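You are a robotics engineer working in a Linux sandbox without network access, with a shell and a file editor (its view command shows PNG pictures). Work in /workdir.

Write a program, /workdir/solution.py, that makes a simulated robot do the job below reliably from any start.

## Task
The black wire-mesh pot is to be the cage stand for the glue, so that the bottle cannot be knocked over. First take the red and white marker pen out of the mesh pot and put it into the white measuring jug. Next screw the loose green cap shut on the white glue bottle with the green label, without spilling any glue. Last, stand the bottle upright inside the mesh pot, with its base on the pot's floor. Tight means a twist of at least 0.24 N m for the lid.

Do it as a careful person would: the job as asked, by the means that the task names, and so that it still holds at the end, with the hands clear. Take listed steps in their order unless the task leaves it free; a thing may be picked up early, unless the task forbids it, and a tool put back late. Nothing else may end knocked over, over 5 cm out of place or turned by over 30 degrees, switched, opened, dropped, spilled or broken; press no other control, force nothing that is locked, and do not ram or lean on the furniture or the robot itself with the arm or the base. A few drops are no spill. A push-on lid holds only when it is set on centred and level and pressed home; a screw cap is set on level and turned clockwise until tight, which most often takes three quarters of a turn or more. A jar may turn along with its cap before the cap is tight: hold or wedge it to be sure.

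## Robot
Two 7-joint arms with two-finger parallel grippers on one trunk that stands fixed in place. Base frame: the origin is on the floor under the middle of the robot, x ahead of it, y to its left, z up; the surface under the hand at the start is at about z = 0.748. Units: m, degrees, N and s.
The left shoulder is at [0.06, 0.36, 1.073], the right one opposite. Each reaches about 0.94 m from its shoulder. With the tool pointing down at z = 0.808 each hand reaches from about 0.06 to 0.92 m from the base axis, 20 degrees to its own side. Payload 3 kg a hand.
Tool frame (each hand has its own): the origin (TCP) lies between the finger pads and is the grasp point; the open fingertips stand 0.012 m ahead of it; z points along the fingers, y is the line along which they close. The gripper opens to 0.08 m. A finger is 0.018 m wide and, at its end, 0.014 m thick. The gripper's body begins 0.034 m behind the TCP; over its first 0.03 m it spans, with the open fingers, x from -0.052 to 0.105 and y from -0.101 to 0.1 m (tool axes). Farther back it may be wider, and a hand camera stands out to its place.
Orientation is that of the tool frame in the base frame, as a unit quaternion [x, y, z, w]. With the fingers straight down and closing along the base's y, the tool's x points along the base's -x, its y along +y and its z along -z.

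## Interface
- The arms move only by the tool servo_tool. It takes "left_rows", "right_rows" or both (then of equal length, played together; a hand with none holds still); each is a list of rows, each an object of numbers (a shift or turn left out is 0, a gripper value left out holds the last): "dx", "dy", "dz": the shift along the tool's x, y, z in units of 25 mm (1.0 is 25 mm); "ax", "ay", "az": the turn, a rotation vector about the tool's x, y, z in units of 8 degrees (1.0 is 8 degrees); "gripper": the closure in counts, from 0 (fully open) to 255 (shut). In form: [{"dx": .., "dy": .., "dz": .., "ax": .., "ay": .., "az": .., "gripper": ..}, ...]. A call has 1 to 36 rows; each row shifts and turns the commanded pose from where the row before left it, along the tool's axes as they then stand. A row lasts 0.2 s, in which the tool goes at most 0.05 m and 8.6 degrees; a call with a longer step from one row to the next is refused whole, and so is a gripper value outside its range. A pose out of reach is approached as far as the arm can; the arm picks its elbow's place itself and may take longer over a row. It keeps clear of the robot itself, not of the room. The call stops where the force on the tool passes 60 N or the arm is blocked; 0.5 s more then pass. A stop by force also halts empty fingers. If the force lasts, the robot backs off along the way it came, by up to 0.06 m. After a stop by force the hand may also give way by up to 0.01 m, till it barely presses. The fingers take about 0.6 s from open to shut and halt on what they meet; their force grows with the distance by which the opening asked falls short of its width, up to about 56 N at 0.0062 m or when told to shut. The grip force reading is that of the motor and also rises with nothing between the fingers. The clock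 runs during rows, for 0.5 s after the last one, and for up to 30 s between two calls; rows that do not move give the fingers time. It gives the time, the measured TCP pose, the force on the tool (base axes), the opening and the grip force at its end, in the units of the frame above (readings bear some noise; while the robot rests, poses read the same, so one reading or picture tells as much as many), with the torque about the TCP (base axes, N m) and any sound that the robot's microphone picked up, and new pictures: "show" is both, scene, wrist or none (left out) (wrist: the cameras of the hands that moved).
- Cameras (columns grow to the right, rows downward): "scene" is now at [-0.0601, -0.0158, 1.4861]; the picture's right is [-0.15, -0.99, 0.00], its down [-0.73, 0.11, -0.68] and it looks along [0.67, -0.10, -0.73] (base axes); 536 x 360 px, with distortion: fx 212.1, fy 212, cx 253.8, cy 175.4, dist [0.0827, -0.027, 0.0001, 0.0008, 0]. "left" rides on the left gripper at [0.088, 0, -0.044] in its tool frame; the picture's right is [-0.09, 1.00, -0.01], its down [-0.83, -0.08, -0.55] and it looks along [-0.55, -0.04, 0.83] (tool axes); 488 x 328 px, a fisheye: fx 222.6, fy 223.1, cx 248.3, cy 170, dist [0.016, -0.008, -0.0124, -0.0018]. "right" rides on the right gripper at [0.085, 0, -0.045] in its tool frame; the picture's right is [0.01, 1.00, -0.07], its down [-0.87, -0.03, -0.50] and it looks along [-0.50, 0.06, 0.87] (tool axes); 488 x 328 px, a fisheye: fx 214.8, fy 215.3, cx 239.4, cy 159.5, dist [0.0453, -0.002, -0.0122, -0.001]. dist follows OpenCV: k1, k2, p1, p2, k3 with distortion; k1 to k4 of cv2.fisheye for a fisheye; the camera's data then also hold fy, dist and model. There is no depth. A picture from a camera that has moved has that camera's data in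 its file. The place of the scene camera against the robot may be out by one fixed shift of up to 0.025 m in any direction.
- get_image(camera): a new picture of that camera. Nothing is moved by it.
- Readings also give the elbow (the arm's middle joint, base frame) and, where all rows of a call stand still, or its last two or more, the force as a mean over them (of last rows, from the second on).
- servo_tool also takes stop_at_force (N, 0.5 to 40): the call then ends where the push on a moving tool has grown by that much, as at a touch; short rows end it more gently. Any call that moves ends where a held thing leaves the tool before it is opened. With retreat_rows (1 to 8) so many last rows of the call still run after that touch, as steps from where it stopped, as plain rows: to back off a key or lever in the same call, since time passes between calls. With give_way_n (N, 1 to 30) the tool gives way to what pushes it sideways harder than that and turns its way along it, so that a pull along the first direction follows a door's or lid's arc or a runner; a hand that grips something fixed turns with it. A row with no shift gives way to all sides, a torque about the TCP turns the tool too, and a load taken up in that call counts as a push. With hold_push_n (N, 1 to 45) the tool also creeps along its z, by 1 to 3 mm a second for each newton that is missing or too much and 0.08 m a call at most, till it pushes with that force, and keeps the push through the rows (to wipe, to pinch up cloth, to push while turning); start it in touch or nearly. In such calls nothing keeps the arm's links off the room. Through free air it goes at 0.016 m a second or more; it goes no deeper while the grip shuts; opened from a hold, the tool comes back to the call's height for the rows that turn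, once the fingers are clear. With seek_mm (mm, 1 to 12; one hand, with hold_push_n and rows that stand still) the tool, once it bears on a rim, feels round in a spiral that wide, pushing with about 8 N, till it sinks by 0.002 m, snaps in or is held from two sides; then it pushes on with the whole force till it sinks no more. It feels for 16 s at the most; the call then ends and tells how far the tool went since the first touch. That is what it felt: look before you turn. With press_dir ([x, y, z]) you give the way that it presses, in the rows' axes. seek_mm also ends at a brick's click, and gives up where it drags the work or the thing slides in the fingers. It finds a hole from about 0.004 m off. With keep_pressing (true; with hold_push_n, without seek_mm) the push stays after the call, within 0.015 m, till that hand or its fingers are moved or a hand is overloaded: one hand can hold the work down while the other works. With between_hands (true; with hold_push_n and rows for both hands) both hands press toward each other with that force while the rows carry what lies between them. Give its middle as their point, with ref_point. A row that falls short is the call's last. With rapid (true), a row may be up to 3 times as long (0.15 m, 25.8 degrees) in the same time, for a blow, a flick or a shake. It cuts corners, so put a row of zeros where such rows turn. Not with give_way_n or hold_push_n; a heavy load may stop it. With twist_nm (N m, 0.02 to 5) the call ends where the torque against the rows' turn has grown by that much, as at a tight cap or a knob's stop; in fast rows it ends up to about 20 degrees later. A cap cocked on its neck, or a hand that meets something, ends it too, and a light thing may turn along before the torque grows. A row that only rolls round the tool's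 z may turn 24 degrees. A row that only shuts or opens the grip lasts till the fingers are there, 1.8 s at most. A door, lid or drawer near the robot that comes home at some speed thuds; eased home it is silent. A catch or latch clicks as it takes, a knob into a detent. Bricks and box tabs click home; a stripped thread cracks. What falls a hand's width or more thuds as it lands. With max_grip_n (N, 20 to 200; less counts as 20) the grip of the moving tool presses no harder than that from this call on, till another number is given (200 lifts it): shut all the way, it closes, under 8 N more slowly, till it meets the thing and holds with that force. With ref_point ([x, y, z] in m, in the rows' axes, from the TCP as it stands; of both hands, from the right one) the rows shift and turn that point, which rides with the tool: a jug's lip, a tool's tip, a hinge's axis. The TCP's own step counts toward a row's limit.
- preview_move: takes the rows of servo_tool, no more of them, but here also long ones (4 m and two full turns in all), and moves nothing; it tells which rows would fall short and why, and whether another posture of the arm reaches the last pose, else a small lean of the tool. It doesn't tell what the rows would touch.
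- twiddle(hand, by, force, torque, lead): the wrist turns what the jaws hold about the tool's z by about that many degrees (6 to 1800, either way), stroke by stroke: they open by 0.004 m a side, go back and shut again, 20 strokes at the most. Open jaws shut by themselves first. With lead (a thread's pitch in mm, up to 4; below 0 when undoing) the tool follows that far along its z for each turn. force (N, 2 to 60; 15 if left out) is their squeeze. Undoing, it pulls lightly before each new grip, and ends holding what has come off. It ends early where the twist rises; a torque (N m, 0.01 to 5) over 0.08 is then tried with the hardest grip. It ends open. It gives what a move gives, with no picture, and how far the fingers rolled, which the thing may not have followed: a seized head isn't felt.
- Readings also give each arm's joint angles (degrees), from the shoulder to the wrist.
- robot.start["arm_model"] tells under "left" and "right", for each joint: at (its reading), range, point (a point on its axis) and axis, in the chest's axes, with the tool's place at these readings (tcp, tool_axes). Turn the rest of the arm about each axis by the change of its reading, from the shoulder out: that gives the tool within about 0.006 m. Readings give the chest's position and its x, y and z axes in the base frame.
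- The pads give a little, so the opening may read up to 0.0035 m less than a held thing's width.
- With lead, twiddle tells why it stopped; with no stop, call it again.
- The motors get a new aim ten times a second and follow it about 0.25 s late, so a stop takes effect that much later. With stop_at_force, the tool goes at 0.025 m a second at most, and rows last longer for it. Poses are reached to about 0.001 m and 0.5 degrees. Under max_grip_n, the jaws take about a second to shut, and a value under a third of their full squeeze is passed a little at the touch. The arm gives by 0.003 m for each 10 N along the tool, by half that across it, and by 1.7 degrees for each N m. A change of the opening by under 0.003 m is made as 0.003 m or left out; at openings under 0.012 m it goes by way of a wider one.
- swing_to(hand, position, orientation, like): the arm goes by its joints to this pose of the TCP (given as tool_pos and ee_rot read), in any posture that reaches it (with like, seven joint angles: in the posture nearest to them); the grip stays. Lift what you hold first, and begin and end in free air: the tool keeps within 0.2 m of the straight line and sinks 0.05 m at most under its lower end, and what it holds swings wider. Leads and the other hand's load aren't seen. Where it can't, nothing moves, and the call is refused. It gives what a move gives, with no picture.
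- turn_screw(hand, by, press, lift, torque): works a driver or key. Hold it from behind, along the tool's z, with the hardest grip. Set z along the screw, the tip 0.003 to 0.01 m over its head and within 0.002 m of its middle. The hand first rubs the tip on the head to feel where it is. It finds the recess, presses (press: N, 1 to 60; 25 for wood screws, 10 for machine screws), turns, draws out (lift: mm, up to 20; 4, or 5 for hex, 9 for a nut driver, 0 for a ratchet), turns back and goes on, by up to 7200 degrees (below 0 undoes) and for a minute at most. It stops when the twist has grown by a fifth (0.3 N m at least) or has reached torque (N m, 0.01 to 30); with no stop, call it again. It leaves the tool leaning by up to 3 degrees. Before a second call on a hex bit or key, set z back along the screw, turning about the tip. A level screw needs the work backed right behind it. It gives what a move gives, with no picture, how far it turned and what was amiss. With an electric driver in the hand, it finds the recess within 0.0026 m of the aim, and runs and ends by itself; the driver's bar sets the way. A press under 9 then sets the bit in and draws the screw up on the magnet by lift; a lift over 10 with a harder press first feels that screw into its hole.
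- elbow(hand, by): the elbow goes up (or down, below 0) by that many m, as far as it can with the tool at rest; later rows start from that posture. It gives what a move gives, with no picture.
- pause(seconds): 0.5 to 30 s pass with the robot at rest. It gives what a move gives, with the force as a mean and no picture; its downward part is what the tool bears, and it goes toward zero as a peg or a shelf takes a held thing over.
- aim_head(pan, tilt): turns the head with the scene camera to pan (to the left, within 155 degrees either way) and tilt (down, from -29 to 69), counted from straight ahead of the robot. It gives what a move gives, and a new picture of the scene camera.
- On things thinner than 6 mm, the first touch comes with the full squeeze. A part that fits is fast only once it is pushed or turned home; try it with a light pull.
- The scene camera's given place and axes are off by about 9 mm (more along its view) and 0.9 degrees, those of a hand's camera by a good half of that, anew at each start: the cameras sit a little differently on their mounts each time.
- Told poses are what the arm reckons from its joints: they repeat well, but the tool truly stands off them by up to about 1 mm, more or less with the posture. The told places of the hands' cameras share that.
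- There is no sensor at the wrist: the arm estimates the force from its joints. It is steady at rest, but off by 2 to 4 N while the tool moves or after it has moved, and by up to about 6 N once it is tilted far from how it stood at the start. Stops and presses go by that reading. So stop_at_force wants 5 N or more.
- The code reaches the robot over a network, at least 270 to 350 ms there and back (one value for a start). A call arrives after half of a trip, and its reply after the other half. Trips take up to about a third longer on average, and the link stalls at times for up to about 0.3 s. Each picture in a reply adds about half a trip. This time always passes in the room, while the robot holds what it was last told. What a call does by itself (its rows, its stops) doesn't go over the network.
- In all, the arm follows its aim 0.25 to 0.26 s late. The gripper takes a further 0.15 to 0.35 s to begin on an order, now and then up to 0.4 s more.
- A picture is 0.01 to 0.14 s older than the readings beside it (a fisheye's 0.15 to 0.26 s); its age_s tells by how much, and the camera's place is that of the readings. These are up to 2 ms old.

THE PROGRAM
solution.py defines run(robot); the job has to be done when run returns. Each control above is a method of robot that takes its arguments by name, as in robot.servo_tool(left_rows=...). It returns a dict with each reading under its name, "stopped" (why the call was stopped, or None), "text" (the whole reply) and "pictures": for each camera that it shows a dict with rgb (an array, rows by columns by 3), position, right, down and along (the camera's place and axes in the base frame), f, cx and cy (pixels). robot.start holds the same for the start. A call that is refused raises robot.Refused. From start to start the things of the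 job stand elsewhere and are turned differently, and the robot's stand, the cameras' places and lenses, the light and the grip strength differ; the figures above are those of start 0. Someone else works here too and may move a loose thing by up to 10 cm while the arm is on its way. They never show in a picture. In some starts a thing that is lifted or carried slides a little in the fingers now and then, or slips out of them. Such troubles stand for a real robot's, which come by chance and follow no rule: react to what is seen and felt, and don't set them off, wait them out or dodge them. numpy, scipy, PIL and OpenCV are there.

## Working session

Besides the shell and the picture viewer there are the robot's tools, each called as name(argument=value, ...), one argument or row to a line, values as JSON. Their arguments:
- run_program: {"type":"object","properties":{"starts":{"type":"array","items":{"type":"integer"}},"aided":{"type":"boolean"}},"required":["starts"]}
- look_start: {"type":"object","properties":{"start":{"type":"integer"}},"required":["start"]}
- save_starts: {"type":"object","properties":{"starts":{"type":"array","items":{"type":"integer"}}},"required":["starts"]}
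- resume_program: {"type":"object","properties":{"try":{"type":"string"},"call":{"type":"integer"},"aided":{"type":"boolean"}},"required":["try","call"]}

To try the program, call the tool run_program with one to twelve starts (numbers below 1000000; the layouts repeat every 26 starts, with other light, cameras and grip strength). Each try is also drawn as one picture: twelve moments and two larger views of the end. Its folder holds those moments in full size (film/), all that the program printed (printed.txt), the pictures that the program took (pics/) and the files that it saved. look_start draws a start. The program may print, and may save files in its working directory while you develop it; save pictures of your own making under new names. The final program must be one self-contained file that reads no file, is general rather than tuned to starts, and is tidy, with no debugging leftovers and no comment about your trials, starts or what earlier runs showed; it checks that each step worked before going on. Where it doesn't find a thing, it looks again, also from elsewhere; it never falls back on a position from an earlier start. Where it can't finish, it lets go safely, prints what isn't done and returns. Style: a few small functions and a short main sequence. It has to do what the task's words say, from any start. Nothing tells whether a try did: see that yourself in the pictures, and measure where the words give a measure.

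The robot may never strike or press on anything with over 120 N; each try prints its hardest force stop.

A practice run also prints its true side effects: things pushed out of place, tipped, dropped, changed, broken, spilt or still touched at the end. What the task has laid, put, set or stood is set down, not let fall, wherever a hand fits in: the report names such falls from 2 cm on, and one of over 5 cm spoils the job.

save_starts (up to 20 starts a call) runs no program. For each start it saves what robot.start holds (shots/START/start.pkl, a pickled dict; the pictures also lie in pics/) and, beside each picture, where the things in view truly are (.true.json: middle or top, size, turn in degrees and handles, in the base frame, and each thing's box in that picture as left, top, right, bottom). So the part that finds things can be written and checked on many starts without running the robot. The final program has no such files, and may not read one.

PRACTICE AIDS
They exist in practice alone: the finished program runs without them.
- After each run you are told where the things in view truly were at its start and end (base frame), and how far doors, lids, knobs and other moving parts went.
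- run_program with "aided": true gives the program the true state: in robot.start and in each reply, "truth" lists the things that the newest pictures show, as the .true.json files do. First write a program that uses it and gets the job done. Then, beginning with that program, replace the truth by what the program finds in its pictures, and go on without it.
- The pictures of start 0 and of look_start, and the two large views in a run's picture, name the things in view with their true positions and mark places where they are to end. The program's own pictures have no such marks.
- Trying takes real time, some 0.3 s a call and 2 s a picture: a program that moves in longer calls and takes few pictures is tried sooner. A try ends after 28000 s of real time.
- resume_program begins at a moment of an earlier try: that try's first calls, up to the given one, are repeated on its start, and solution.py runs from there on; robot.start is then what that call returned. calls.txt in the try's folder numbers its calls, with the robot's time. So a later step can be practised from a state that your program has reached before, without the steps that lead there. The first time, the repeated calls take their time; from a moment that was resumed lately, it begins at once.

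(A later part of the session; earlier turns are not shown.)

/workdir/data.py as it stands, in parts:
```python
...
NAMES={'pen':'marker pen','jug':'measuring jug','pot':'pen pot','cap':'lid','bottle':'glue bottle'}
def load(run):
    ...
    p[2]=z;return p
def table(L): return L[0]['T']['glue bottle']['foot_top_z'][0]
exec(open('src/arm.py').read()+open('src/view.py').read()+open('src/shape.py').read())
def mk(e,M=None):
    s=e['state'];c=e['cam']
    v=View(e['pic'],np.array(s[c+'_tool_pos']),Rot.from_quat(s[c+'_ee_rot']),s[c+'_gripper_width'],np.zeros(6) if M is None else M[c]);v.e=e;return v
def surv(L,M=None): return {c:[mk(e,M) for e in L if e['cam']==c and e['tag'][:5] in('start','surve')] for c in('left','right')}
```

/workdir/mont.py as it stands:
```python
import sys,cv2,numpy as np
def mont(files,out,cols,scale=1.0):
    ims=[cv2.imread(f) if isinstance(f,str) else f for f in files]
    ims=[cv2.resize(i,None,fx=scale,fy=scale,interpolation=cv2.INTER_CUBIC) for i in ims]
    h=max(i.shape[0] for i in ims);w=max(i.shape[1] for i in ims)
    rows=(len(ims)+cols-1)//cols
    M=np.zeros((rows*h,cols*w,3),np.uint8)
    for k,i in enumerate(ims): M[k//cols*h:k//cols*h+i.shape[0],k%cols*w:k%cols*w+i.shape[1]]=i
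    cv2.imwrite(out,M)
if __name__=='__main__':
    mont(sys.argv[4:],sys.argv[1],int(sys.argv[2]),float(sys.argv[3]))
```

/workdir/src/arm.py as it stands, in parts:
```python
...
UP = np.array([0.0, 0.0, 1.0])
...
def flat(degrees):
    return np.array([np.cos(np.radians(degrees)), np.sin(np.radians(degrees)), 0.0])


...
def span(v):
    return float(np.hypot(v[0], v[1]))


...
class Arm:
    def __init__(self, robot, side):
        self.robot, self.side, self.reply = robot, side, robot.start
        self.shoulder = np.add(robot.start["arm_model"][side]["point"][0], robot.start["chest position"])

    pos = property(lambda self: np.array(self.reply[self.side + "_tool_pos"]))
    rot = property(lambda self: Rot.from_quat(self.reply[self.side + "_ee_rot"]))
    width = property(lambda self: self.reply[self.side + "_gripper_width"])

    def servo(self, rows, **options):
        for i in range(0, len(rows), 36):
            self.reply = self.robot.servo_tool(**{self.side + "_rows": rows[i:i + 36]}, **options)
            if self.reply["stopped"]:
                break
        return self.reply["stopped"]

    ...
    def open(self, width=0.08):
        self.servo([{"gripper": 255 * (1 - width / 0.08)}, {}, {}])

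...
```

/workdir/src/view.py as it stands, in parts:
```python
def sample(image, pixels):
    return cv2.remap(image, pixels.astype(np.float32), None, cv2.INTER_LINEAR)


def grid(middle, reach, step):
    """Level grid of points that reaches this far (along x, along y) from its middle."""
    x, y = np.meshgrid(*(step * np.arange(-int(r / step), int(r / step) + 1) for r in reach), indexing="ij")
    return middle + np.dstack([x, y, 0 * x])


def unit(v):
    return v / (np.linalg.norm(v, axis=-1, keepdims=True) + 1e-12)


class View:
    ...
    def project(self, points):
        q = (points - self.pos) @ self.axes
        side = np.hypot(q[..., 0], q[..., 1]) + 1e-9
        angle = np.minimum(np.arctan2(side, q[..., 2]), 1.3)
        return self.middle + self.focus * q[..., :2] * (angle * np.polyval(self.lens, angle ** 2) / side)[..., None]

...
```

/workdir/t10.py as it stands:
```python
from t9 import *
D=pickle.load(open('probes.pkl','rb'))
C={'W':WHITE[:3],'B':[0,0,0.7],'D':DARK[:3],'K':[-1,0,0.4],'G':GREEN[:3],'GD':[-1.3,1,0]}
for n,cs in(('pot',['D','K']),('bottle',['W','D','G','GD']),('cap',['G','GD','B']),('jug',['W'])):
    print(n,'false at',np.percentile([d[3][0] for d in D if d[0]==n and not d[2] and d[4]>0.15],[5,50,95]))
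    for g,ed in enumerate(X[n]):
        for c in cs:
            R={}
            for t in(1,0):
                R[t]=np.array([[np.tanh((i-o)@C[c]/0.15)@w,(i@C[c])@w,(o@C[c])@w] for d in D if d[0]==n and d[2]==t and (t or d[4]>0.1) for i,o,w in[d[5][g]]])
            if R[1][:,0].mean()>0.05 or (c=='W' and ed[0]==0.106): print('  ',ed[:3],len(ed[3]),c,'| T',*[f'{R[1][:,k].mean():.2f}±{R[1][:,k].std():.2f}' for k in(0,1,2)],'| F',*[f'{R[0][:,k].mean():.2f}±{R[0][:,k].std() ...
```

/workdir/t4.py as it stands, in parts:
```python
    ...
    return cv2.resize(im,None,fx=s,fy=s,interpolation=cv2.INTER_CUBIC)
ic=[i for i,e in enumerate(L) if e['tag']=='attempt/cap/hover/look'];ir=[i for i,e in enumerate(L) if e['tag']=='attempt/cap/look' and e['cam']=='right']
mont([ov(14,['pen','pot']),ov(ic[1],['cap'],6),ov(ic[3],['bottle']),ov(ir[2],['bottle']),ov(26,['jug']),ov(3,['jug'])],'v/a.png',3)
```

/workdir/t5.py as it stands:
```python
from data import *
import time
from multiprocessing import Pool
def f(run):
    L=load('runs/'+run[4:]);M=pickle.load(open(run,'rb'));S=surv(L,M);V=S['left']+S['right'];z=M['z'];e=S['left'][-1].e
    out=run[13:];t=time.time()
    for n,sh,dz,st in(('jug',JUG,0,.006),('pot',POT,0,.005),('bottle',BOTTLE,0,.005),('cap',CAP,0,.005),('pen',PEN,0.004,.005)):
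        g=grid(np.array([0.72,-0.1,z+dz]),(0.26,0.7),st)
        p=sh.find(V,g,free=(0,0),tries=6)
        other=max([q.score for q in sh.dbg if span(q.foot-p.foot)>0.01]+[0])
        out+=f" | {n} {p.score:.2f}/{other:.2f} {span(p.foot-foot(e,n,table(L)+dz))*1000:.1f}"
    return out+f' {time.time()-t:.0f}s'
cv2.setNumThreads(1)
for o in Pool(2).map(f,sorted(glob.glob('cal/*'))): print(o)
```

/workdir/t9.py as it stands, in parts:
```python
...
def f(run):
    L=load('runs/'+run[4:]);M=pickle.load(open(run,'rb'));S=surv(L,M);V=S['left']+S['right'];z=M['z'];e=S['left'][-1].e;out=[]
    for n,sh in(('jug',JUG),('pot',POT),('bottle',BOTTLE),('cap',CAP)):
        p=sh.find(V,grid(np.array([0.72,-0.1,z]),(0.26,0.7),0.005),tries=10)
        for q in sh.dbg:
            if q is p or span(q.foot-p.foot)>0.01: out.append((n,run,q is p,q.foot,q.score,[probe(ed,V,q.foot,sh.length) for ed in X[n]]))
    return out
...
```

```bash
cd /workdir; sed -i 's/if q is p or span(q.foot-p.foot)>0.01: out/if q is p or (span(q.foot-p.foot)>0.01 and q.score>0.01): out/' t9.py; OMP_NUM_THREADS=1 python t9.py && python t10.py
```

```text
pot false at [0.8733 0.9618 0.9814]
   (0.096, 0.0402, (1, 0)) 12 D | T 0.41±0.08 0.23±0.07 0.05±0.05 | F 0.11±0.11 0.23±0.14 0.20±0.13
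   (0.096, 0.0402, (1, 0)) 12 K | T 0.44±0.07 0.08±0.08 -0.09±0.06 | F 0.08±0.12 0.06±0.17 0.04±0.15
   (0.096, 0.0362, (-1, 0)) 12 D | T 0.43±0.11 0.23±0.07 0.08±0.05 | F 0.13±0.10 0.23±0.14 0.20±0.13
   (0.096, 0.0362, (-1, 0)) 12 K | T 0.49±0.09 0.09±0.08 -0.06±0.05 | F 0.08±0.10 0.06±0.17 0.04±0.17
   (0.003, 0.04, (1, 0)) 5 D | T 0.85±0.12 0.40±0.07 0.07±0.06 | F 0.28±0.15 0.17±0.10 0.09±0.11
   (0.003, 0.04, (1, 0)) 5 K | T 0.91±0.07 0.27±0.07 -0.09±0.07 | F 0.20±0.15 -0.10±0.17 -0.14±0.15
   (0.006, 0.0395, (1, 0)) 7 D | T 0.64±0.10 0.44±0.09 0.22±0.05 | F 0.15±0.13 0.24±0.13 0.20±0.12
   (0.006, 0.0395, (1, 0)) 7 K | T 0.67±0.07 0.33±0.08 0.09±0.06 | F 0.10±0.14 0.02±0.21 -0.01±0.19
   (0.03, 0.039, (1, 0)) 2 D | T 0.87±0.11 0.25±0.05 -0.06±0.08 | F 0.04±0.24 0.20±0.13 0.19±0.13
   (0.03, 0.039, (1, 0)) 2 K | T 0.91±0.06 0.08±0.07 -0.22±0.08 | F 0.02±0.22 -0.03±0.20 -0.03±0.19
   (0.06, 0.039, (1, 0)) 2 D | T 0.65±0.21 0.15±0.06 -0.09±0.10 | F 0.05±0.20 0.22±0.15 0.21±0.14
   (0.06, 0.039, (1, 0)) 2 K | T 0.62±0.20 -0.05±0.07 -0.24±0.09 | F 0.03±0.20 0.03±0.20 0.02±0.19
bottle false at [0.9502 0.9749 0.9845]
   (0.008, 0.024, (1, 0)) 2 W | T 0.45±0.13 -0.02±0.08 -0.20±0.11 | F 0.20±0.32 0.12±0.17 0.06±0.21
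   (0.008, 0.024, (1, 0)) 2 G | T 0.51±0.11 -0.04±0.04 -0.13±0.05 | F 0.02±0.20 0.00±0.13 -0.01±0.13
   (0.008, 0.024, (1, 0)) 2 GD | T 0.44±0.14 -0.09±0.06 -0.19±0.06 | F -0.05±0.27 -0.04±0.21 -0.03±0.19
   (0.04, 0.024, (1, 0)) 2 W | T 0.36±0.15 0.01±0.07 -0.14±0.11 | F -0.03±0.36 0.04±0.18 0.04±0.21
   (0.04, 0.024, (1, 0)) 2 D | T 0.07±0.20 -0.14±0.06 -0.15±0.07 | F 0.02±0.33 0.02±0.24 0.01±0.23
   (0.04, 0.024, (1, 0)) 2 G | T 0.56±0.10 -0.01±0.04 -0.13±0.04 | F -0.01±0.20 0.03±0.18 0.03±0.17
   (0.04, 0.024, (1, 0)) 2 GD | T 0.49±0.14 -0.07±0.06 -0.20±0.06 | F 0.00±0.26 0.04±0.28 0.03±0.24
   (0.078, 0.024, (1, 0)) 2 W | T 0.79±0.10 0.28±0.05 -0.09±0.08 | F 0.28±0.24 0.08±0.18 0.00±0.18
   (0.078, 0.024, (1, 0)) 2 G | T 0.54±0.12 -0.03±0.04 -0.14±0.05 | F 0.10±0.23 0.12±0.15 0.09±0.17
   (0.078, 0.024, (1, 0)) 2 GD | T 0.26±0.18 -0.18±0.05 -0.22±0.06 | F 0.01±0.28 0.15±0.24 0.14±0.24
   (0.094, 0.024, (1, 0)) 2 W | T 0.90±0.05 0.30±0.05 -0.15±0.07 | F 0.32±0.28 0.03±0.11 -0.07±0.14
   (0.094, 0.024, (1, 0)) 2 G | T 0.61±0.12 -0.03±0.04 -0.17±0.06 | F 0.07±0.20 0.12±0.16 0.11±0.16
   (0.094, 0.024, (1, 0)) 2 GD | T 0.27±0.20 -0.20±0.05 -0.25±0.07 | F -0.07±0.30 0.16±0.24 0.18±0.22
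   (0.003, 0.0235, (1, 0)) 5 W | T 0.77±0.09 0.02±0.05 -0.27±0.08 | F 0.37±0.21 0.16±0.16 0.02±0.21
   (0.003, 0.0235, (1, 0)) 5 G | T 0.45±0.12 -0.07±0.04 -0.14±0.05 | F 0.10±0.19 -0.01±0.08 -0.04±0.09
   (0.003, 0.0235, (1, 0)) 5 GD | T 0.18±0.17 -0.14±0.05 -0.17±0.06 | F -0.12±0.28 -0.07±0.15 -0.04±0.13
   (0.1205, 0.014, (1, 0)) 7 D | T 0.76±0.10 0.05±0.10 -0.28±0.06 | F -0.02±0.19 0.06±0.12 0.06±0.11
   (0.1205, 0.014, (1, 0)) 7 G | T 0.61±0.12 0.10±0.07 -0.04±0.04 | F 0.04±0.14 0.14±0.15 0.13±0.14
   (0.1205, 0.014, (1, 0)) 7 GD | T 0.85±0.09 0.13±0.11 -0.15±0.06 | F 0.03±0.20 0.17±0.20 0.17±0.18
   (0.122, 0.0112, (-1, 0)) 5 D | T 0.76±0.13 0.06±0.11 -0.24±0.06 | F 0.07±0.17 0.06±0.11 0.04±0.12
   (0.122, 0.0112, (-1, 0)) 5 G | T 0.36±0.15 0.10±0.07 0.03±0.04 | F 0.07±0.15 0.14±0.15 0.12±0.14
   (0.122, 0.0112, (-1, 0)) 5 GD | T 0.67±0.15 0.14±0.11 -0.06±0.06 | F 0.10±0.18 0.18±0.20 0.15±0.19
   (0.138, 0.0096, (1, 0)) 5 D | T 0.92±0.04 0.22±0.14 -0.32±0.05 | F 0.15±0.21 0.08±0.11 0.05±0.08
   (0.138, 0.0096, (1, 0)) 5 G | T 0.20±0.11 0.03±0.05 -0.01±0.04 | F 0.04±0.15 0.07±0.14 0.07±0.13
   (0.138, 0.0096, (1, 0)) 5 GD | T 0.83±0.07 0.12±0.10 -0.13±0.05 | F 0.10±0.19 0.11±0.18 0.09±0.15
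   (0.138, 0.0096, (1, 0)) 7 D | T 0.65±0.15 0.04±0.08 -0.23±0.06 | F 0.15±0.22 0.10±0.14 0.06±0.09
   (0.138, 0.0096, (1, 0)) 7 G | T 0.44±0.12 0.00±0.05 -0.08±0.05 | F 0.04±0.13 0.07±0.15 0.07±0.13
   (0.138, 0.0096, (1, 0)) 7 GD | T 0.74±0.12 0.02±0.07 -0.19±0.06 | F 0.11±0.19 0.12±0.19 0.10±0.16
   (0.133, 0.0112, (1, 0)) 2 W | T 0.67±0.14 0.25±0.05 -0.10±0.08 | F 0.05±0.21 -0.02±0.14 -0.03±0.13
   (0.133, 0.0112, (1, 0)) 2 G | T 0.54±0.13 -0.00±0.04 -0.12±0.06 | F 0.01±0.12 0.07±0.13 0.07±0.12
   (0.133, 0.0112, (1, 0)) 2 GD | T 0.37±0.20 -0.12±0.06 -0.19±0.09 | F 0.01±0.16 0.10±0.16 0.10±0.15
   (0.106, 0.018, (1, 0)) 5 W | T -0.01±0.02 0.36±0.06 0.36±0.05 | F -0.04±0.21 0.01±0.13 0.03±0.12
cap false at [0.6532 0.9361 0.9836]
   (0.016, 0.014, (1, 0)) 10 G | T 0.91±0.03 0.15±0.06 -0.14±0.05 | F 0.25±0.17 0.31±0.16 0.23±0.17
   (0.016, 0.014, (1, 0)) 10 GD | T 0.95±0.02 0.19±0.08 -0.19±0.07 | F 0.27±0.18 0.43±0.20 0.34±0.21
   (0.016, 0.014, (1, 0)) 10 B | T 0.35±0.24 -0.08±0.08 -0.15±0.10 | F 0.04±0.16 -0.14±0.20 -0.15±0.19
   (0.008, 0.014, (1, 0)) 2 G | T 0.94±0.04 0.22±0.06 -0.12±0.05 | F 0.30±0.16 0.29±0.15 0.19±0.16
   (0.008, 0.014, (1, 0)) 2 GD | T 0.96±0.03 0.30±0.08 -0.13±0.07 | F 0.31±0.18 0.39±0.19 0.28±0.20
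   (0.008, 0.014, (1, 0)) 2 B | T 0.44±0.24 -0.10±0.08 -0.19±0.10 | F 0.08±0.20 -0.14±0.20 -0.17±0.20
   (0, 0.014, (1, 0)) 9 G | T 0.86±0.05 0.08±0.06 -0.16±0.05 | F 0.39±0.16 0.22±0.15 0.12±0.18
   (0, 0.014, (1, 0)) 9 GD | T 0.95±0.04 0.23±0.09 -0.17±0.07 | F 0.37±0.18 0.31±0.20 0.19±0.21
   (0.0155, 0.0137, (1, 0)) 5 G | T 0.66±0.10 0.34±0.06 0.13±0.06 | F 0.20±0.18 0.30±0.16 0.25±0.15
   (0.0155, 0.0137, (1, 0)) 5 GD | T 0.43±0.19 0.45±0.07 0.27±0.08 | F 0.20±0.19 0.41±0.20 0.35±0.20
   (0.0155, 0.0137, (1, 0)) 5 B | T 0.82±0.06 -0.06±0.07 -0.33±0.10 | F 0.04±0.15 -0.14±0.20 -0.15±0.20
jug false at [0.9301 0.9518 0.9831]
   (0.145, 0.0613, (1, 0)) 7 W | T 0.73±0.07 0.42±0.07 0.03±0.07 | F 0.10±0.16 0.05±0.09 0.01±0.07
   (0.145, 0.0613, (1, 0)) 5 W | T 0.64±0.09 0.44±0.07 0.18±0.06 | F 0.07±0.14 0.08±0.15 0.06±0.12
   (0.145, 0.0575, (-1, 0)) 5 W | T 0.23±0.15 0.44±0.07 0.37±0.09 | F 0.07±0.14 0.08±0.15 0.06±0.13
   (0.002, 0.049, (1, 0)) 5 W | T 0.22±0.24 0.18±0.11 0.10±0.08 | F 0.38±0.21 0.11±0.12 0.01±0.14
```

```bash
cd /workdir; cat > t11.py <<'E'
from data import *
import warnings; warnings.simplefilter('ignore')
ims=[]
for run in sorted(glob.glob('cal/*')):
    L=load('runs/'+run[4:]);M=pickle.load(open(run,'rb'));S=surv(L,M);V=S['left']+S['right'];z=M['z'];e=S['left'][-1].e
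    g=grid(np.array([0.7,-0.1,z]),(0.25,0.7),0.005)
    c=np.array([sample(v.colour,v.project(g)) for v in V])
    c[c[...,3]<0.99]=np.nan
    m=np.nanmedian(c[...,:3],0)
    ref=np.nanmedian(m[20:60],(0,1))
    d=m-ref
    ok=(abs(d.mean(2))<0.35)&(np.ptp(d,axis=2)<0.2)
    im=np.clip(np.exp(np.nan_to_num(m))*110,0,255).astype(np.uint8)[...,::-1]
    ims.append(np.hstack([im,np.repeat(ok[...,None]*np.uint8(255),3,2)])[::-1,::-1])
mont(ims,'v/a.png',3,1.1)
E
python t11.py
```

```text
(no output)
```

View /workdir/v/a.png

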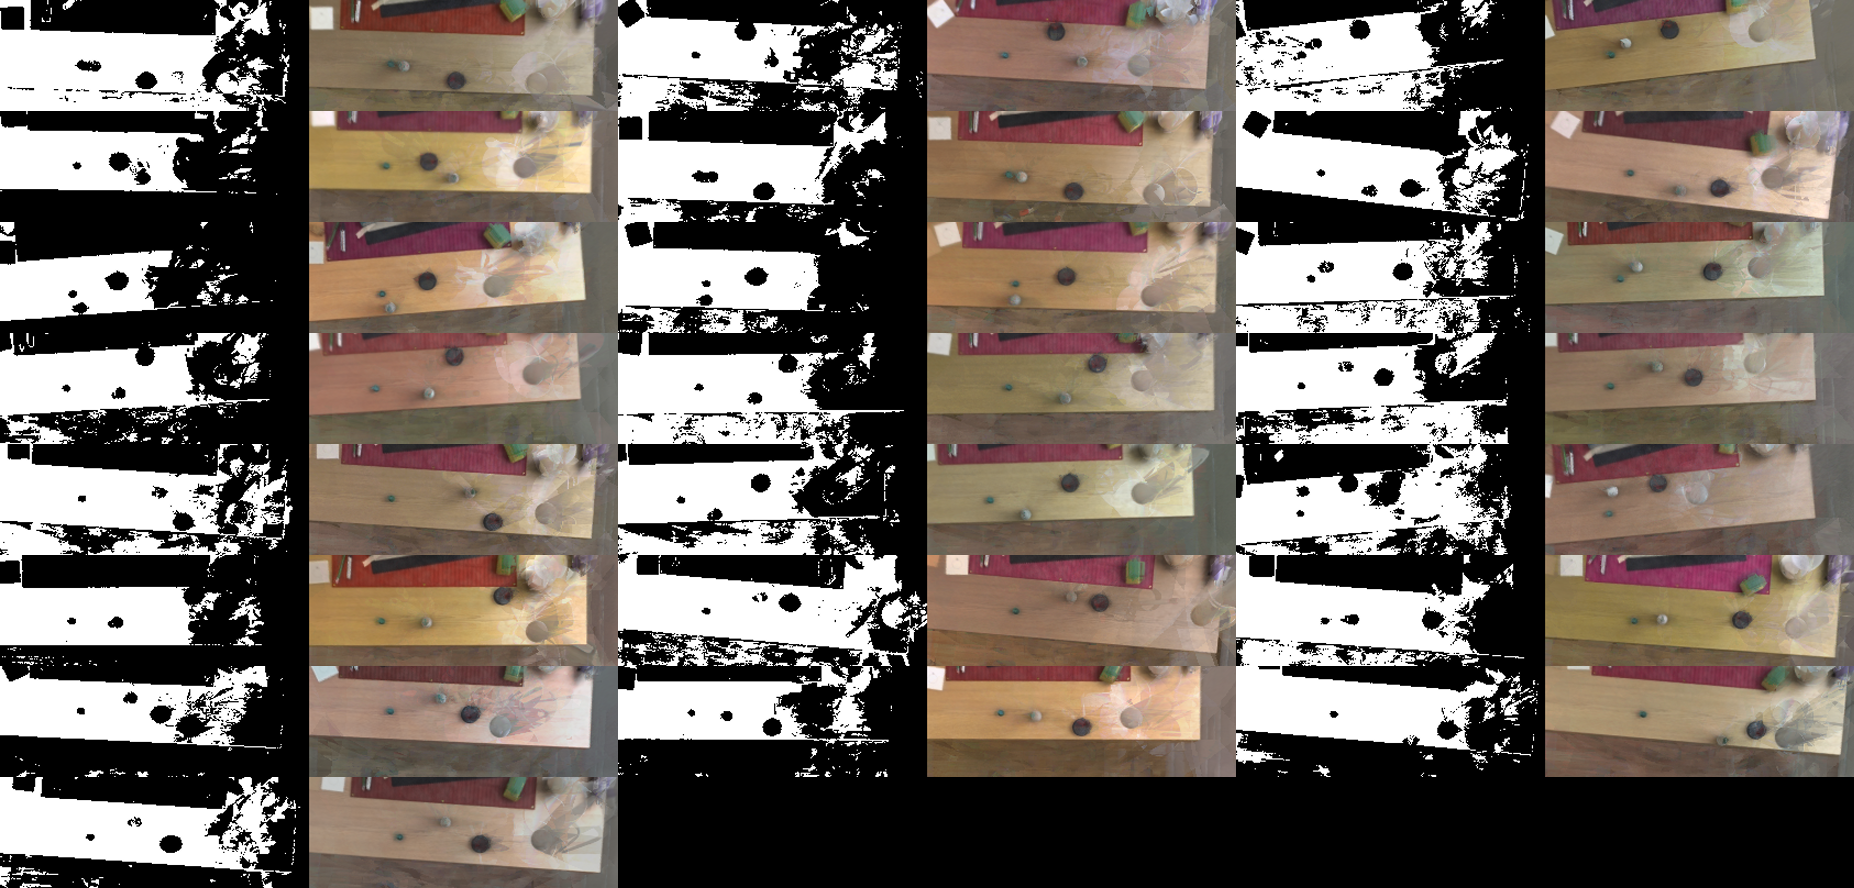

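```bash
cd /workdir; cat > t7.py <<'E'
from data import *
ims=[]
def im(e): return e['pic']['rgb'][...,::-1]
L=load('runs/012_start26');ims+=[im(L[-2])]
L=load('runs/013_start17');ims+=[im(L[-2])]
L=load('runs/012_start10');ims+=[im(e) for e in L if e['tag']=='attempt/look'][-1:]
L=load('runs/013_start13');ims+=[im(e) for e in L if e['n'] in(41,)]
L=load('runs/012_start2');ims+=[im(L[i]) for i in(17,18,19,29,35,36,38,42,45,48,49,50)]
mont(ims,'v/a.png',4,1)
E
python t7.py
```

```text
(no output)
```

View /workdir/v/a.png

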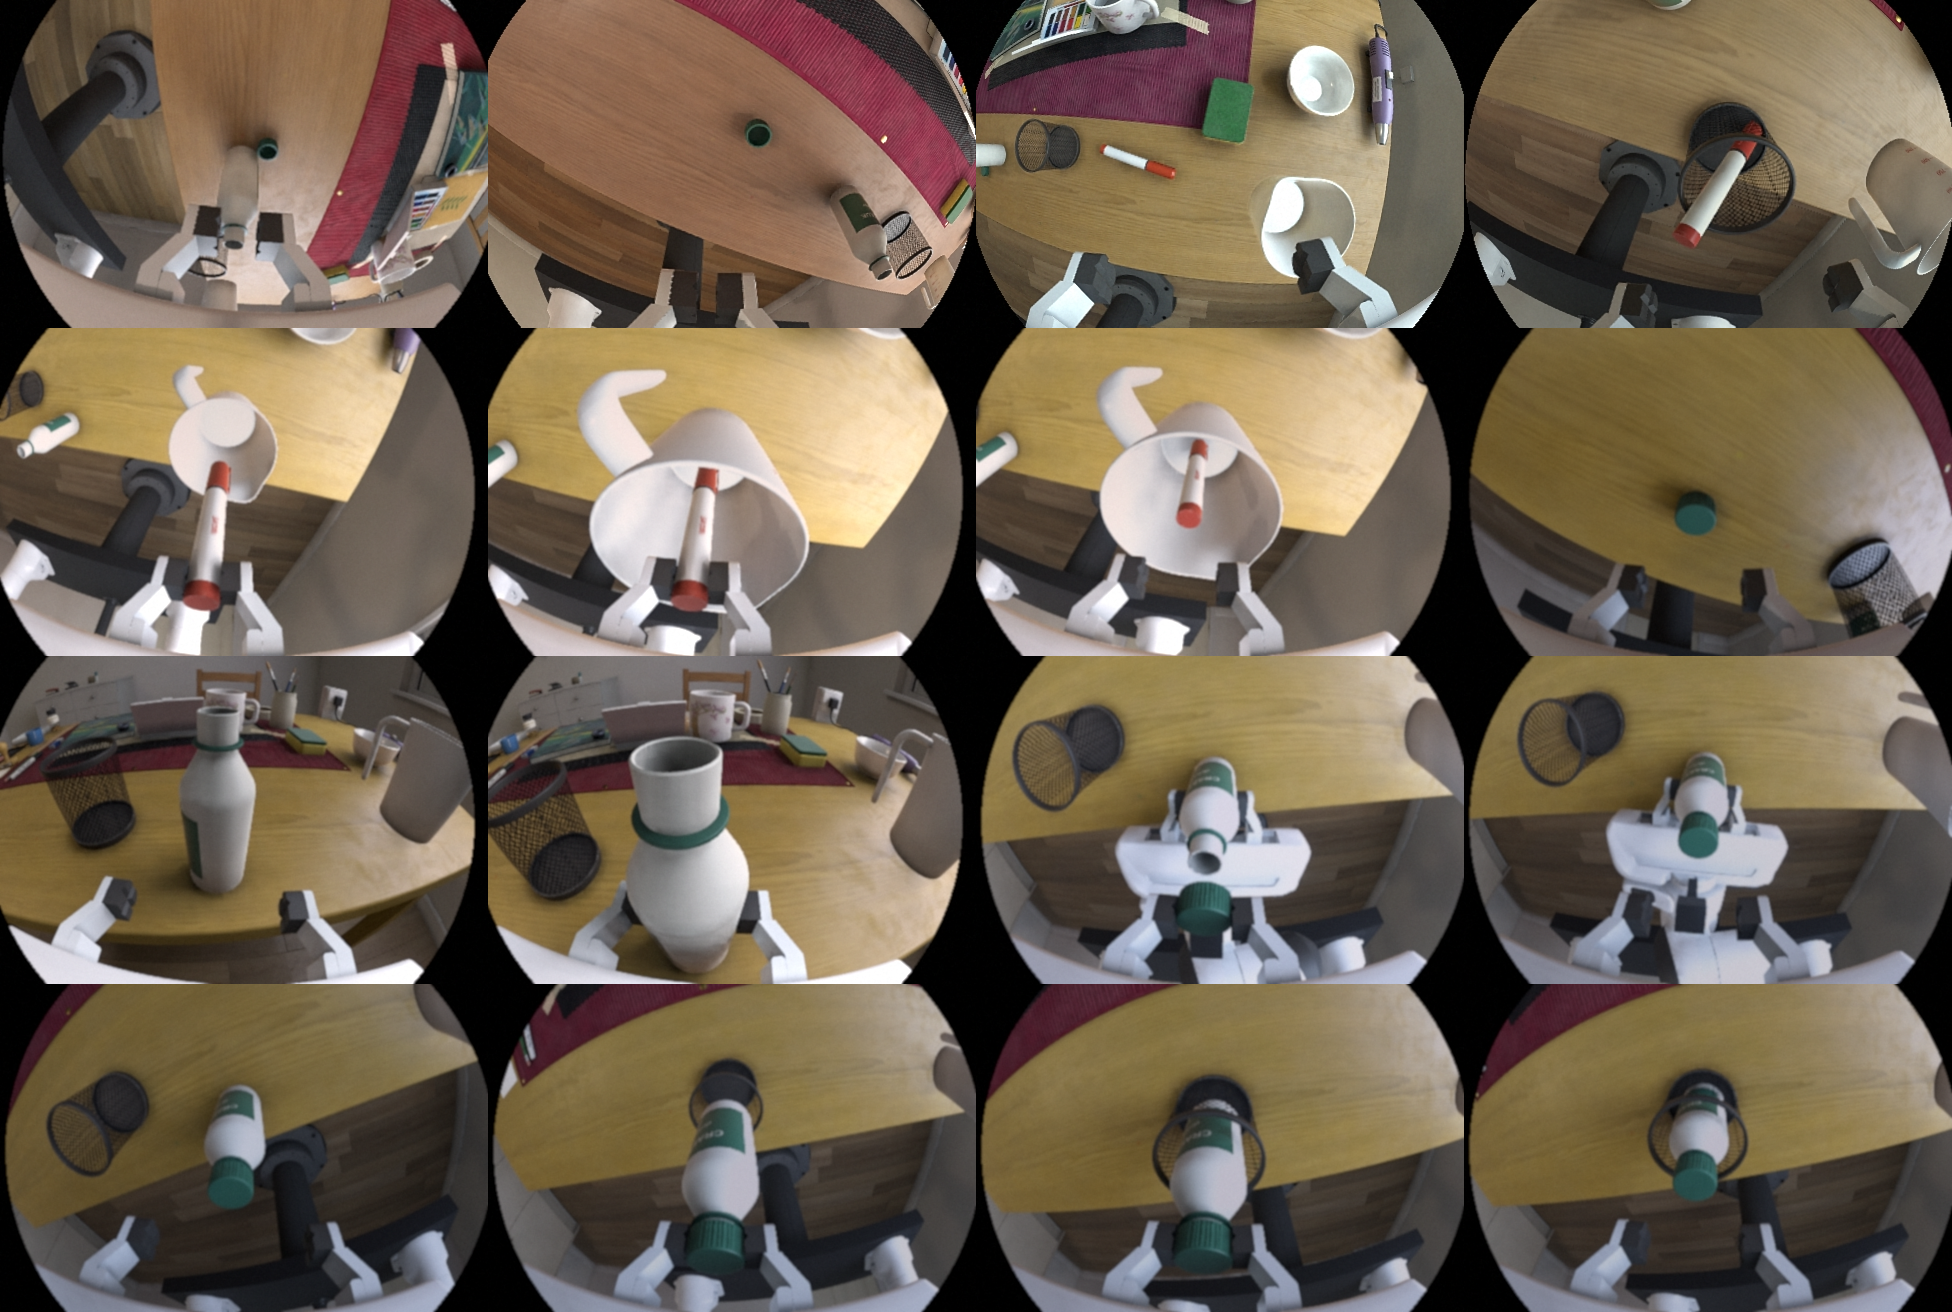

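```bash
cd /workdir; cat > src/shape.py <<'E'


# A colour is a weighting of log red, green and blue, and an offset: their sum is positive on that colour.
WHITE, BLACK, GREEN, RED = (-0.3, 0, 1, 0.15), (-1, 0, 0.4, 0.3), (-1.3, 1, 0, 0.05), (1, -1, 0, -0.2)
OUT, IN, ABOVE, BELOW = (1, 0), (-1, 0), (0, 1), (0, -1)
TOP_OUTLINE, FOOT_OUTLINE = (0.7, 0.7), (0.7, -0.7)
SIDES, NEAR, ROUND = (-90, 90), range(-60, 61, 30), range(10, 360, 30)

Pose = namedtuple("Pose", "score foot axis shape")


class Shape:
    """A round thing, known by its edges: (height, radius, way to the outer side, degrees from the camera, colour)."""

    def __init__(self, length, radius, edges):
        self.length, self.radius = length, radius
        table = [[h, r, *way, *flat(a)[:2], *colour] for h, r, way, angles, colour in edges for a in angles]
        h, r, dr, dh, cos, sin, *colour = np.float32(table).T
        self.edge, self.outward = np.c_[r * cos, r * sin, h], np.c_[dr * cos, dr * sin, dh]
        self.colour, self.hidden_from = np.transpose(colour), dr * dh * cos

    def match(self, views, feet, axes, gap):
        """How well (1 at best) the views show the edges, for each of these poses."""
        total, seen = np.zeros(len(feet)), np.full(len(feet), 0.2)
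        feet, axes = np.float32(feet), np.float32(np.broadcast_to(axes, feet.shape))
        for view in views:
            sight = view.pos - feet - axes * self.length / 2
            distance = np.linalg.norm(sight, axis=1)
            near = np.flatnonzero((span(sight) < 0.42) & (sight @ view.axes[:, 2] < -0.5 * distance))
            for k in (near[i:i + 2000] for i in range(0, len(near), 2000)):
                across = unit(np.cross(axes[k], sight[k]))
                frame = np.stack([np.cross(across, axes[k]), across, axes[k]], 1)
                edge = feet[k, None] + self.edge @ frame
                step = self.outward @ frame * np.maximum(gap, 0.005 * distance[k])[:, None, None]
                inner, outer = (sample(view.colour, view.project(edge + side * step)) for side in (-1, 1))
                weight = inner[..., 3] * outer[..., 3] * (0.35 / distance[k, None]) ** 2
                weight *= np.outer((sight[k] * axes[k]).sum(1), self.hidden_from) <= 0
                inner, outer = (np.einsum("ijk,jk->ij", side, self.colour) / 0.15 for side in (inner, outer))
                total[k] += (weight * (np.tanh(inner - outer) + np.clip(inner, -1, 0))).mean(1)
                seen[k] += weight.mean(1)
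        return total / seen

    def settle(self, views, foot, axis, free=0):
        """The best pose near this one and at its height; the axis may turn too if it is `free`."""
        random = np.random.default_rng(0)
        middle = foot + axis * self.length / 2
        for spread in (0.003, 0.002, 0.0013, 0.0008, 0.0005, 0.0003):
            middles = middle + random.normal(0, spread, (150, 3)) * [1, 1, 0]
            axes = unit(axis + random.normal(0, 2 * spread / self.length, (150, 3)) * [free, free, 0])
            best = np.argsort(-self.match(views, middles - axes * self.length / 2, axes, spread))[:8]
            middle, axis = middles[best].mean(0), unit(axes[best].mean(0))
        foot = middle - axis * self.length / 2
        return Pose(self.match(views, foot[None], axis, 0.0015)[0], foot, axis, self)

    def find(self, views, feet, axes=UP, free=0):
        """The best pose, from a search that begins at the most promising of these."""
        feet, axes = (a.reshape(-1, 3) for a in np.broadcast_arrays(feet, axes))
        scores = self.match(views, feet, axes, 0.003)
        found = []
        for _ in range(5):
            k = np.argmax(scores)
            found.append(self.settle(views, feet[k], axes[k], free))
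            scores[span(feet - feet[k]) < 0.01] = -2
        self.dbg=found
        return max(found, key=lambda pose: pose.score)


MARKER = Shape(0.135, 0.009, [
    *[(h, 0.009, OUT, SIDES, RED) for h in (0.01, 0.022, 0.035)],
    *[(h, 0.0087, OUT, SIDES, WHITE) for h in (0.055, 0.07, 0.085, 0.1, 0.11, 0.12)],
    (0.044, 0.009, ABOVE, (-40, 0, 40), RED), (0.127, 0.0085, BELOW, NEAR, RED), (0.135, 0.0083, TOP_OUTLINE, ROUND, RED)])
POT = Shape(0.098, 0.04, [
    (0.096, 0.0402, OUT, ROUND, BLACK), (0.096, 0.0362, IN, ROUND, BLACK), (0.003, 0.04, OUT, ROUND, BLACK),
    *[(h, 0.039, OUT, SIDES, BLACK) for h in (0.015, 0.03, 0.045)]])
JUG = Shape(0.145, 0.061, [(0.145, 0.0613, OUT, range(0, 360, 12), WHITE)])
BODY = [*[(h, 0.024, OUT, SIDES, WHITE) for h in (0.008, 0.078, 0.086, 0.094)],
        (0.002, 0.023, FOOT_OUTLINE, ROUND, WHITE), (0.1205, 0.014, (0.7, -0.7), range(-90, 91, 30), GREEN)]
OPEN_BOTTLE = Shape(0.138, 0.024, BODY + [
    (0.122, 0.0112, IN, NEAR, GREEN), (0.138, 0.0096, OUT, ROUND, BLACK), (0.133, 0.0112, OUT, SIDES, WHITE)])
SHUT_BOTTLE = Shape(0.142, 0.024, BODY + [
    (0.142, 0.0137, TOP_OUTLINE, range(5, 360, 15), GREEN), (0.133, 0.014, OUT, SIDES, GREEN)])
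SKIRT = [(0.016, 0.0137, TOP_OUTLINE, ROUND, GREEN), (0.008, 0.014, OUT, SIDES, GREEN), (0, 0.0137, FOOT_OUTLINE, ROUND, GREEN)]
CAP = Shape(0.016, 0.014, SKIRT)
E
python - <<'E'
s=open('/workdir/src/arm.py').read()
s=s.replace("return float(np.hypot(v[0], v[1]))","return np.hypot(v[..., 0], v[..., 1])")
open('/workdir/src/arm.py','w').write(s)
E
sed -i 's/BOTTLE/OPEN_BOTTLE/; s/PEN/MARKER/; s/,free=(0,0),tries=6//' t5.py; OMP_NUM_THREADS=1 python t5.py
cat > t12.py <<'E'
# single-view rechecks
from data import *
from multiprocessing import Pool
def f(run):
    L=load('runs/'+run[4:]);M=pickle.load(open(run,'rb'));z=M['z'];out=[]
    if 'start13' in run: return out
    for e in L[13:]:
        v=mk(e,M);tcp=np.array(e['state'][e['cam']+'_tool_pos']);w=e['state'][e['cam']+'_gripper_width']
        shut=e['T']['lid']['centre'][2]>z+0.1 and span(foot(e,'cap',0)-foot(e,'bottle',0))<0.002 and e['T']['lid']['centre'][2]<z+0.14
        for n,sh,dz in(('jug',JUG,0),('pot',POT,0),('bottle',SHUT_BOTTLE if shut else OPEN_BOTTLE,0),('cap',CAP,0),('pen',MARKER,0.004)):
            p=foot(e,n,z+dz);t=e['T'][NAMES[n]]
            if span(p-tcp)>(0.09 if n=='bottle' and e['tag']=='attempt/cap/look' and e['cam']=='right' else 0.01): continue
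            if n!='pot' and t['foot_top_z'][0]>z+0.008: continue
            if n=='bottle' and span(p-foot(e,'pot',0))<0.02: p[2]+=0.004;n='inpot'
            if n=='pen' and span(p-foot(e,'jug',0))<0.02: n='injug'
            q=sh.find([v],grid(p+[0.002,0.002,0],(0.04,0.04),0.005));d=Rot.from_quat(e['state'][e['cam']+'_ee_rot']).inv().apply(q.foot-p)
            other=max([r.score for r in sh.dbg if span(r.foot-p)>0.008]+[0])
            out.append(((n+'S'*shut*(n=='bottle'),round((tcp[2]-z)*50)/50,bool(span(p-tcp)>0.01),w<0.03),[q.score,other,*d*1000]))
    return out
cv2.setNumThreads(1);D={}
for k,x in sum(Pool(2).map(f,sorted(glob.glob('cal/*'))),[]): D.setdefault(k,[]).append(x)
for k in sorted(D):
    a=np.array(D[k])
    if len(a)>3: print(*k,len(a),'score min/med %.2f %.2f other max %.2f'%(a[:,0].min(),np.median(a[:,0]),a[:,1].max()),'err mean',a[:,2:].mean(0).round(1),'sd',a[:,2:].std(0).round(1),'max',np.linalg.norm(a[:,2:],axis=1).max().round(1))
E
OMP_NUM_THREADS=1 python t12.py
```

```text
multiprocessing.pool.RemoteTraceback: 
"""
Traceback (most recent call last):
  File "/workdir/t5.py", line 7, in f
    for n,sh,dz,st in(('jug',JUG,0,.006),('pot',POT,0,.005),('bottle',OMARKER_BOTTLE,0,.005),('cap',CAP,0,.005),('pen',PEN,0.004,.005)):
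                                                                      ^^^^^^^^^^^^^^
NameError: name 'OMARKER_BOTTLE' is not defined
"""

The above exception was the direct cause of the following exception:

Traceback (most recent call last):
  File "/workdir/t5.py", line 14, in <module>
    for o in Pool(2).map(f,sorted(glob.glob('cal/*'))): print(o)
             ~~~~~~~~~~~^^^^^^^^^^^^^^^^^^^^^^^^^^^^^^
NameError: name 'OMARKER_BOTTLE' is not defined
multiprocessing.pool.RemoteTraceback: 
"""
Traceback (most recent call last):
  File "/workdir/t12.py", line 18, in f
    out.append(((n+'S'*shut*(n=='bottle'),round((tcp[2]-z)*50)/50,bool(span(p-tcp)>0.01),w<0.03),[q.score,other,*d*1000]))
                   ~~~^~~~~
TypeError: can't multiply sequence by non-int of type 'numpy.bool'
"""

The above exception was the direct cause of the following exception:

Traceback (most recent call last):
  File "/workdir/t12.py", line 21, in <module>
    for k,x in sum(Pool(2).map(f,sorted(glob.glob('cal/*'))),[]): D.setdefault(k,[]).append(x)
                   ~~~~~~~~~~~^^^^^^^^^^^^^^^^^^^^^^^^^^^^^^
TypeError: can't multiply sequence by non-int of type 'numpy.bool'
```

```bash
cd /workdir; sed -i "s/OMARKER_BOTTLE/OPEN_BOTTLE/; s/'pen',PEN/'pen',MARKER/" t5.py; sed -i "s/'S'\*shut\*/'S'*int(shut)*/" t12.py; export OMP_NUM_THREADS=1; python t5.py; python t12.py
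```

```text
0 | jug 0.71/0.35 1.0 | pot 0.50/0.15 1.6 | bottle 0.79/0.18 0.4 | cap 0.89/0.41 1.0 | pen 0.81/0.26 1.3 5s
1 | jug 0.72/0.18 0.2 | pot 0.52/0.25 1.2 | bottle 0.77/0.09 0.5 | cap 0.92/0.48 0.6 | pen 0.71/0.21 1.9 5s
10 | jug 0.67/0.32 1.2 | pot 0.53/0.22 0.9 | bottle 0.72/0.19 1.2 | cap 0.84/0.38 0.8 | pen 0.59/0.20 1.9 5s
2 | jug 0.63/0.19 3.1 | pot 0.52/0.22 1.1 | bottle 0.49/0.03 0.7 | cap 0.89/0.39 0.5 | pen 0.56/0.04 1.2 4s
26 | jug 0.74/0.25 1.4 | pot 0.49/0.20 2.0 | bottle 0.72/0.28 1.1 | cap 0.86/0.55 1.4 | pen 0.74/0.21 1.0 4s
3 | jug 0.69/0.16 2.2 | pot 0.60/0.20 1.2 | bottle 0.56/0.16 0.9 | cap 0.89/0.39 0.6 | pen 0.70/0.19 2.0 4s
4 | jug 0.57/0.23 1.3 | pot 0.63/0.24 1.5 | bottle 0.78/0.23 1.5 | cap 0.78/0.46 1.2 | pen 0.52/0.12 0.3 4s
5 | jug 0.69/0.34 1.5 | pot 0.52/0.24 1.0 | bottle 0.73/0.26 0.8 | cap 0.92/0.47 0.9 | pen 0.72/0.24 1.2 4s
6 | jug 0.62/0.13 2.1 | pot 0.56/0.23 1.9 | bottle 0.76/0.11 2.0 | cap 0.90/0.47 1.2 | pen 0.71/0.16 2.7 4s
8 | jug 0.70/0.22 0.6 | pot 0.55/0.18 0.3 | bottle 0.61/0.09 1.0 | cap 0.90/0.43 0.8 | pen 0.66/0.14 0.8 5s
11 | jug 0.69/0.41 1.1 | pot 0.50/0.23 1.0 | bottle 0.71/0.14 0.9 | cap 0.91/0.42 1.6 | pen 0.50/0.23 1.7 5s
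12 | jug 0.71/0.29 1.6 | pot 0.55/0.25 1.3 | bottle 0.61/0.12 0.7 | cap 0.90/0.43 0.5 | pen 0.64/0.10 1.4 5s
13 | jug 0.73/0.18 2.4 | pot 0.54/0.19 0.8 | bottle 0.72/0.05 1.3 | cap 0.92/0.38 0.5 | pen 0.80/0.06 1.3 4s
14 | jug 0.65/0.23 0.7 | pot 0.52/0.20 0.6 | bottle 0.73/0.06 1.3 | cap 0.91/0.46 1.2 | pen 0.63/0.04 2.3 5s
15 | jug 0.69/0.23 1.7 | pot 0.54/0.23 0.3 | bottle 0.66/0.26 0.1 | cap 0.89/0.42 0.8 | pen 0.58/0.13 2.0 5s
16 | jug 0.71/0.22 3.5 | pot 0.55/0.17 1.1 | bottle 0.70/0.14 0.9 | cap 0.91/0.41 1.4 | pen 0.67/0.18 1.3 5s
17 | jug 0.69/0.34 0.7 | pot 0.50/0.20 1.2 | bottle 0.67/0.12 0.6 | cap 0.92/0.43 0.8 | pen 0.72/0.07 1.1 5s
18 | jug 0.73/0.30 1.5 | pot 0.59/0.18 0.9 | bottle 0.74/0.16 0.8 | cap 0.91/0.46 0.8 | pen 0.75/0.20 2.0 5s
20 | jug 0.54/0.17 2.0 | pot 0.53/0.22 1.9 | bottle 0.70/0.18 1.4 | cap 0.92/0.39 0.8 | pen 0.67/0.12 1.1 4s
21 | jug 0.68/0.10 1.2 | pot 0.50/0.17 1.0 | bottle 0.73/0.00 0.4 | cap 0.91/0.46 0.8 | pen 0.85/0.14 1.2 4s
22 | jug 0.72/0.18 0.7 | pot 0.64/0.23 0.8 | bottle 0.78/0.18 0.5 | cap 0.91/0.37 1.2 | pen 0.72/0.05 1.3 5s
9 | jug 0.74/0.20 0.2 | pot 0.59/0.22 1.9 | bottle 0.66/0.12 1.2 | cap 0.92/0.39 1.1 | pen 0.81/0.00 1.0 5smultiprocessing.pool.RemoteTraceback: 
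"""
Traceback (most recent call last):
  File "/workdir/t12.py", line 8, in f
    v=mk(e,M);tcp=np.array(e['state'][e['cam']+'_tool_pos']);w=e['state'][e['cam']+'_gripper_width']
  File "/workdir/data.py", line 22, in mk
    v=View(e['pic'],np.array(s[c+'_tool_pos']),Rot.from_quat(s[c+'_ee_rot']),s[c+'_gripper_width'],np.zeros(6) if M is None else M[c]);v.e=e;return v
                             ~^^^^^^^^^^^^^^^
KeyError: 'scene_tool_pos'
"""

The above exception was the direct cause of the following exception:

Traceback (most recent call last):
  File "/workdir/t12.py", line 21, in <module>
    for k,x in sum(Pool(2).map(f,sorted(glob.glob('cal/*'))),[]): D.setdefault(k,[]).append(x)
                   ~~~~~~~~~~~^^^^^^^^^^^^^^^^^^^^^^^^^^^^^^
KeyError: 'scene_tool_pos'
```

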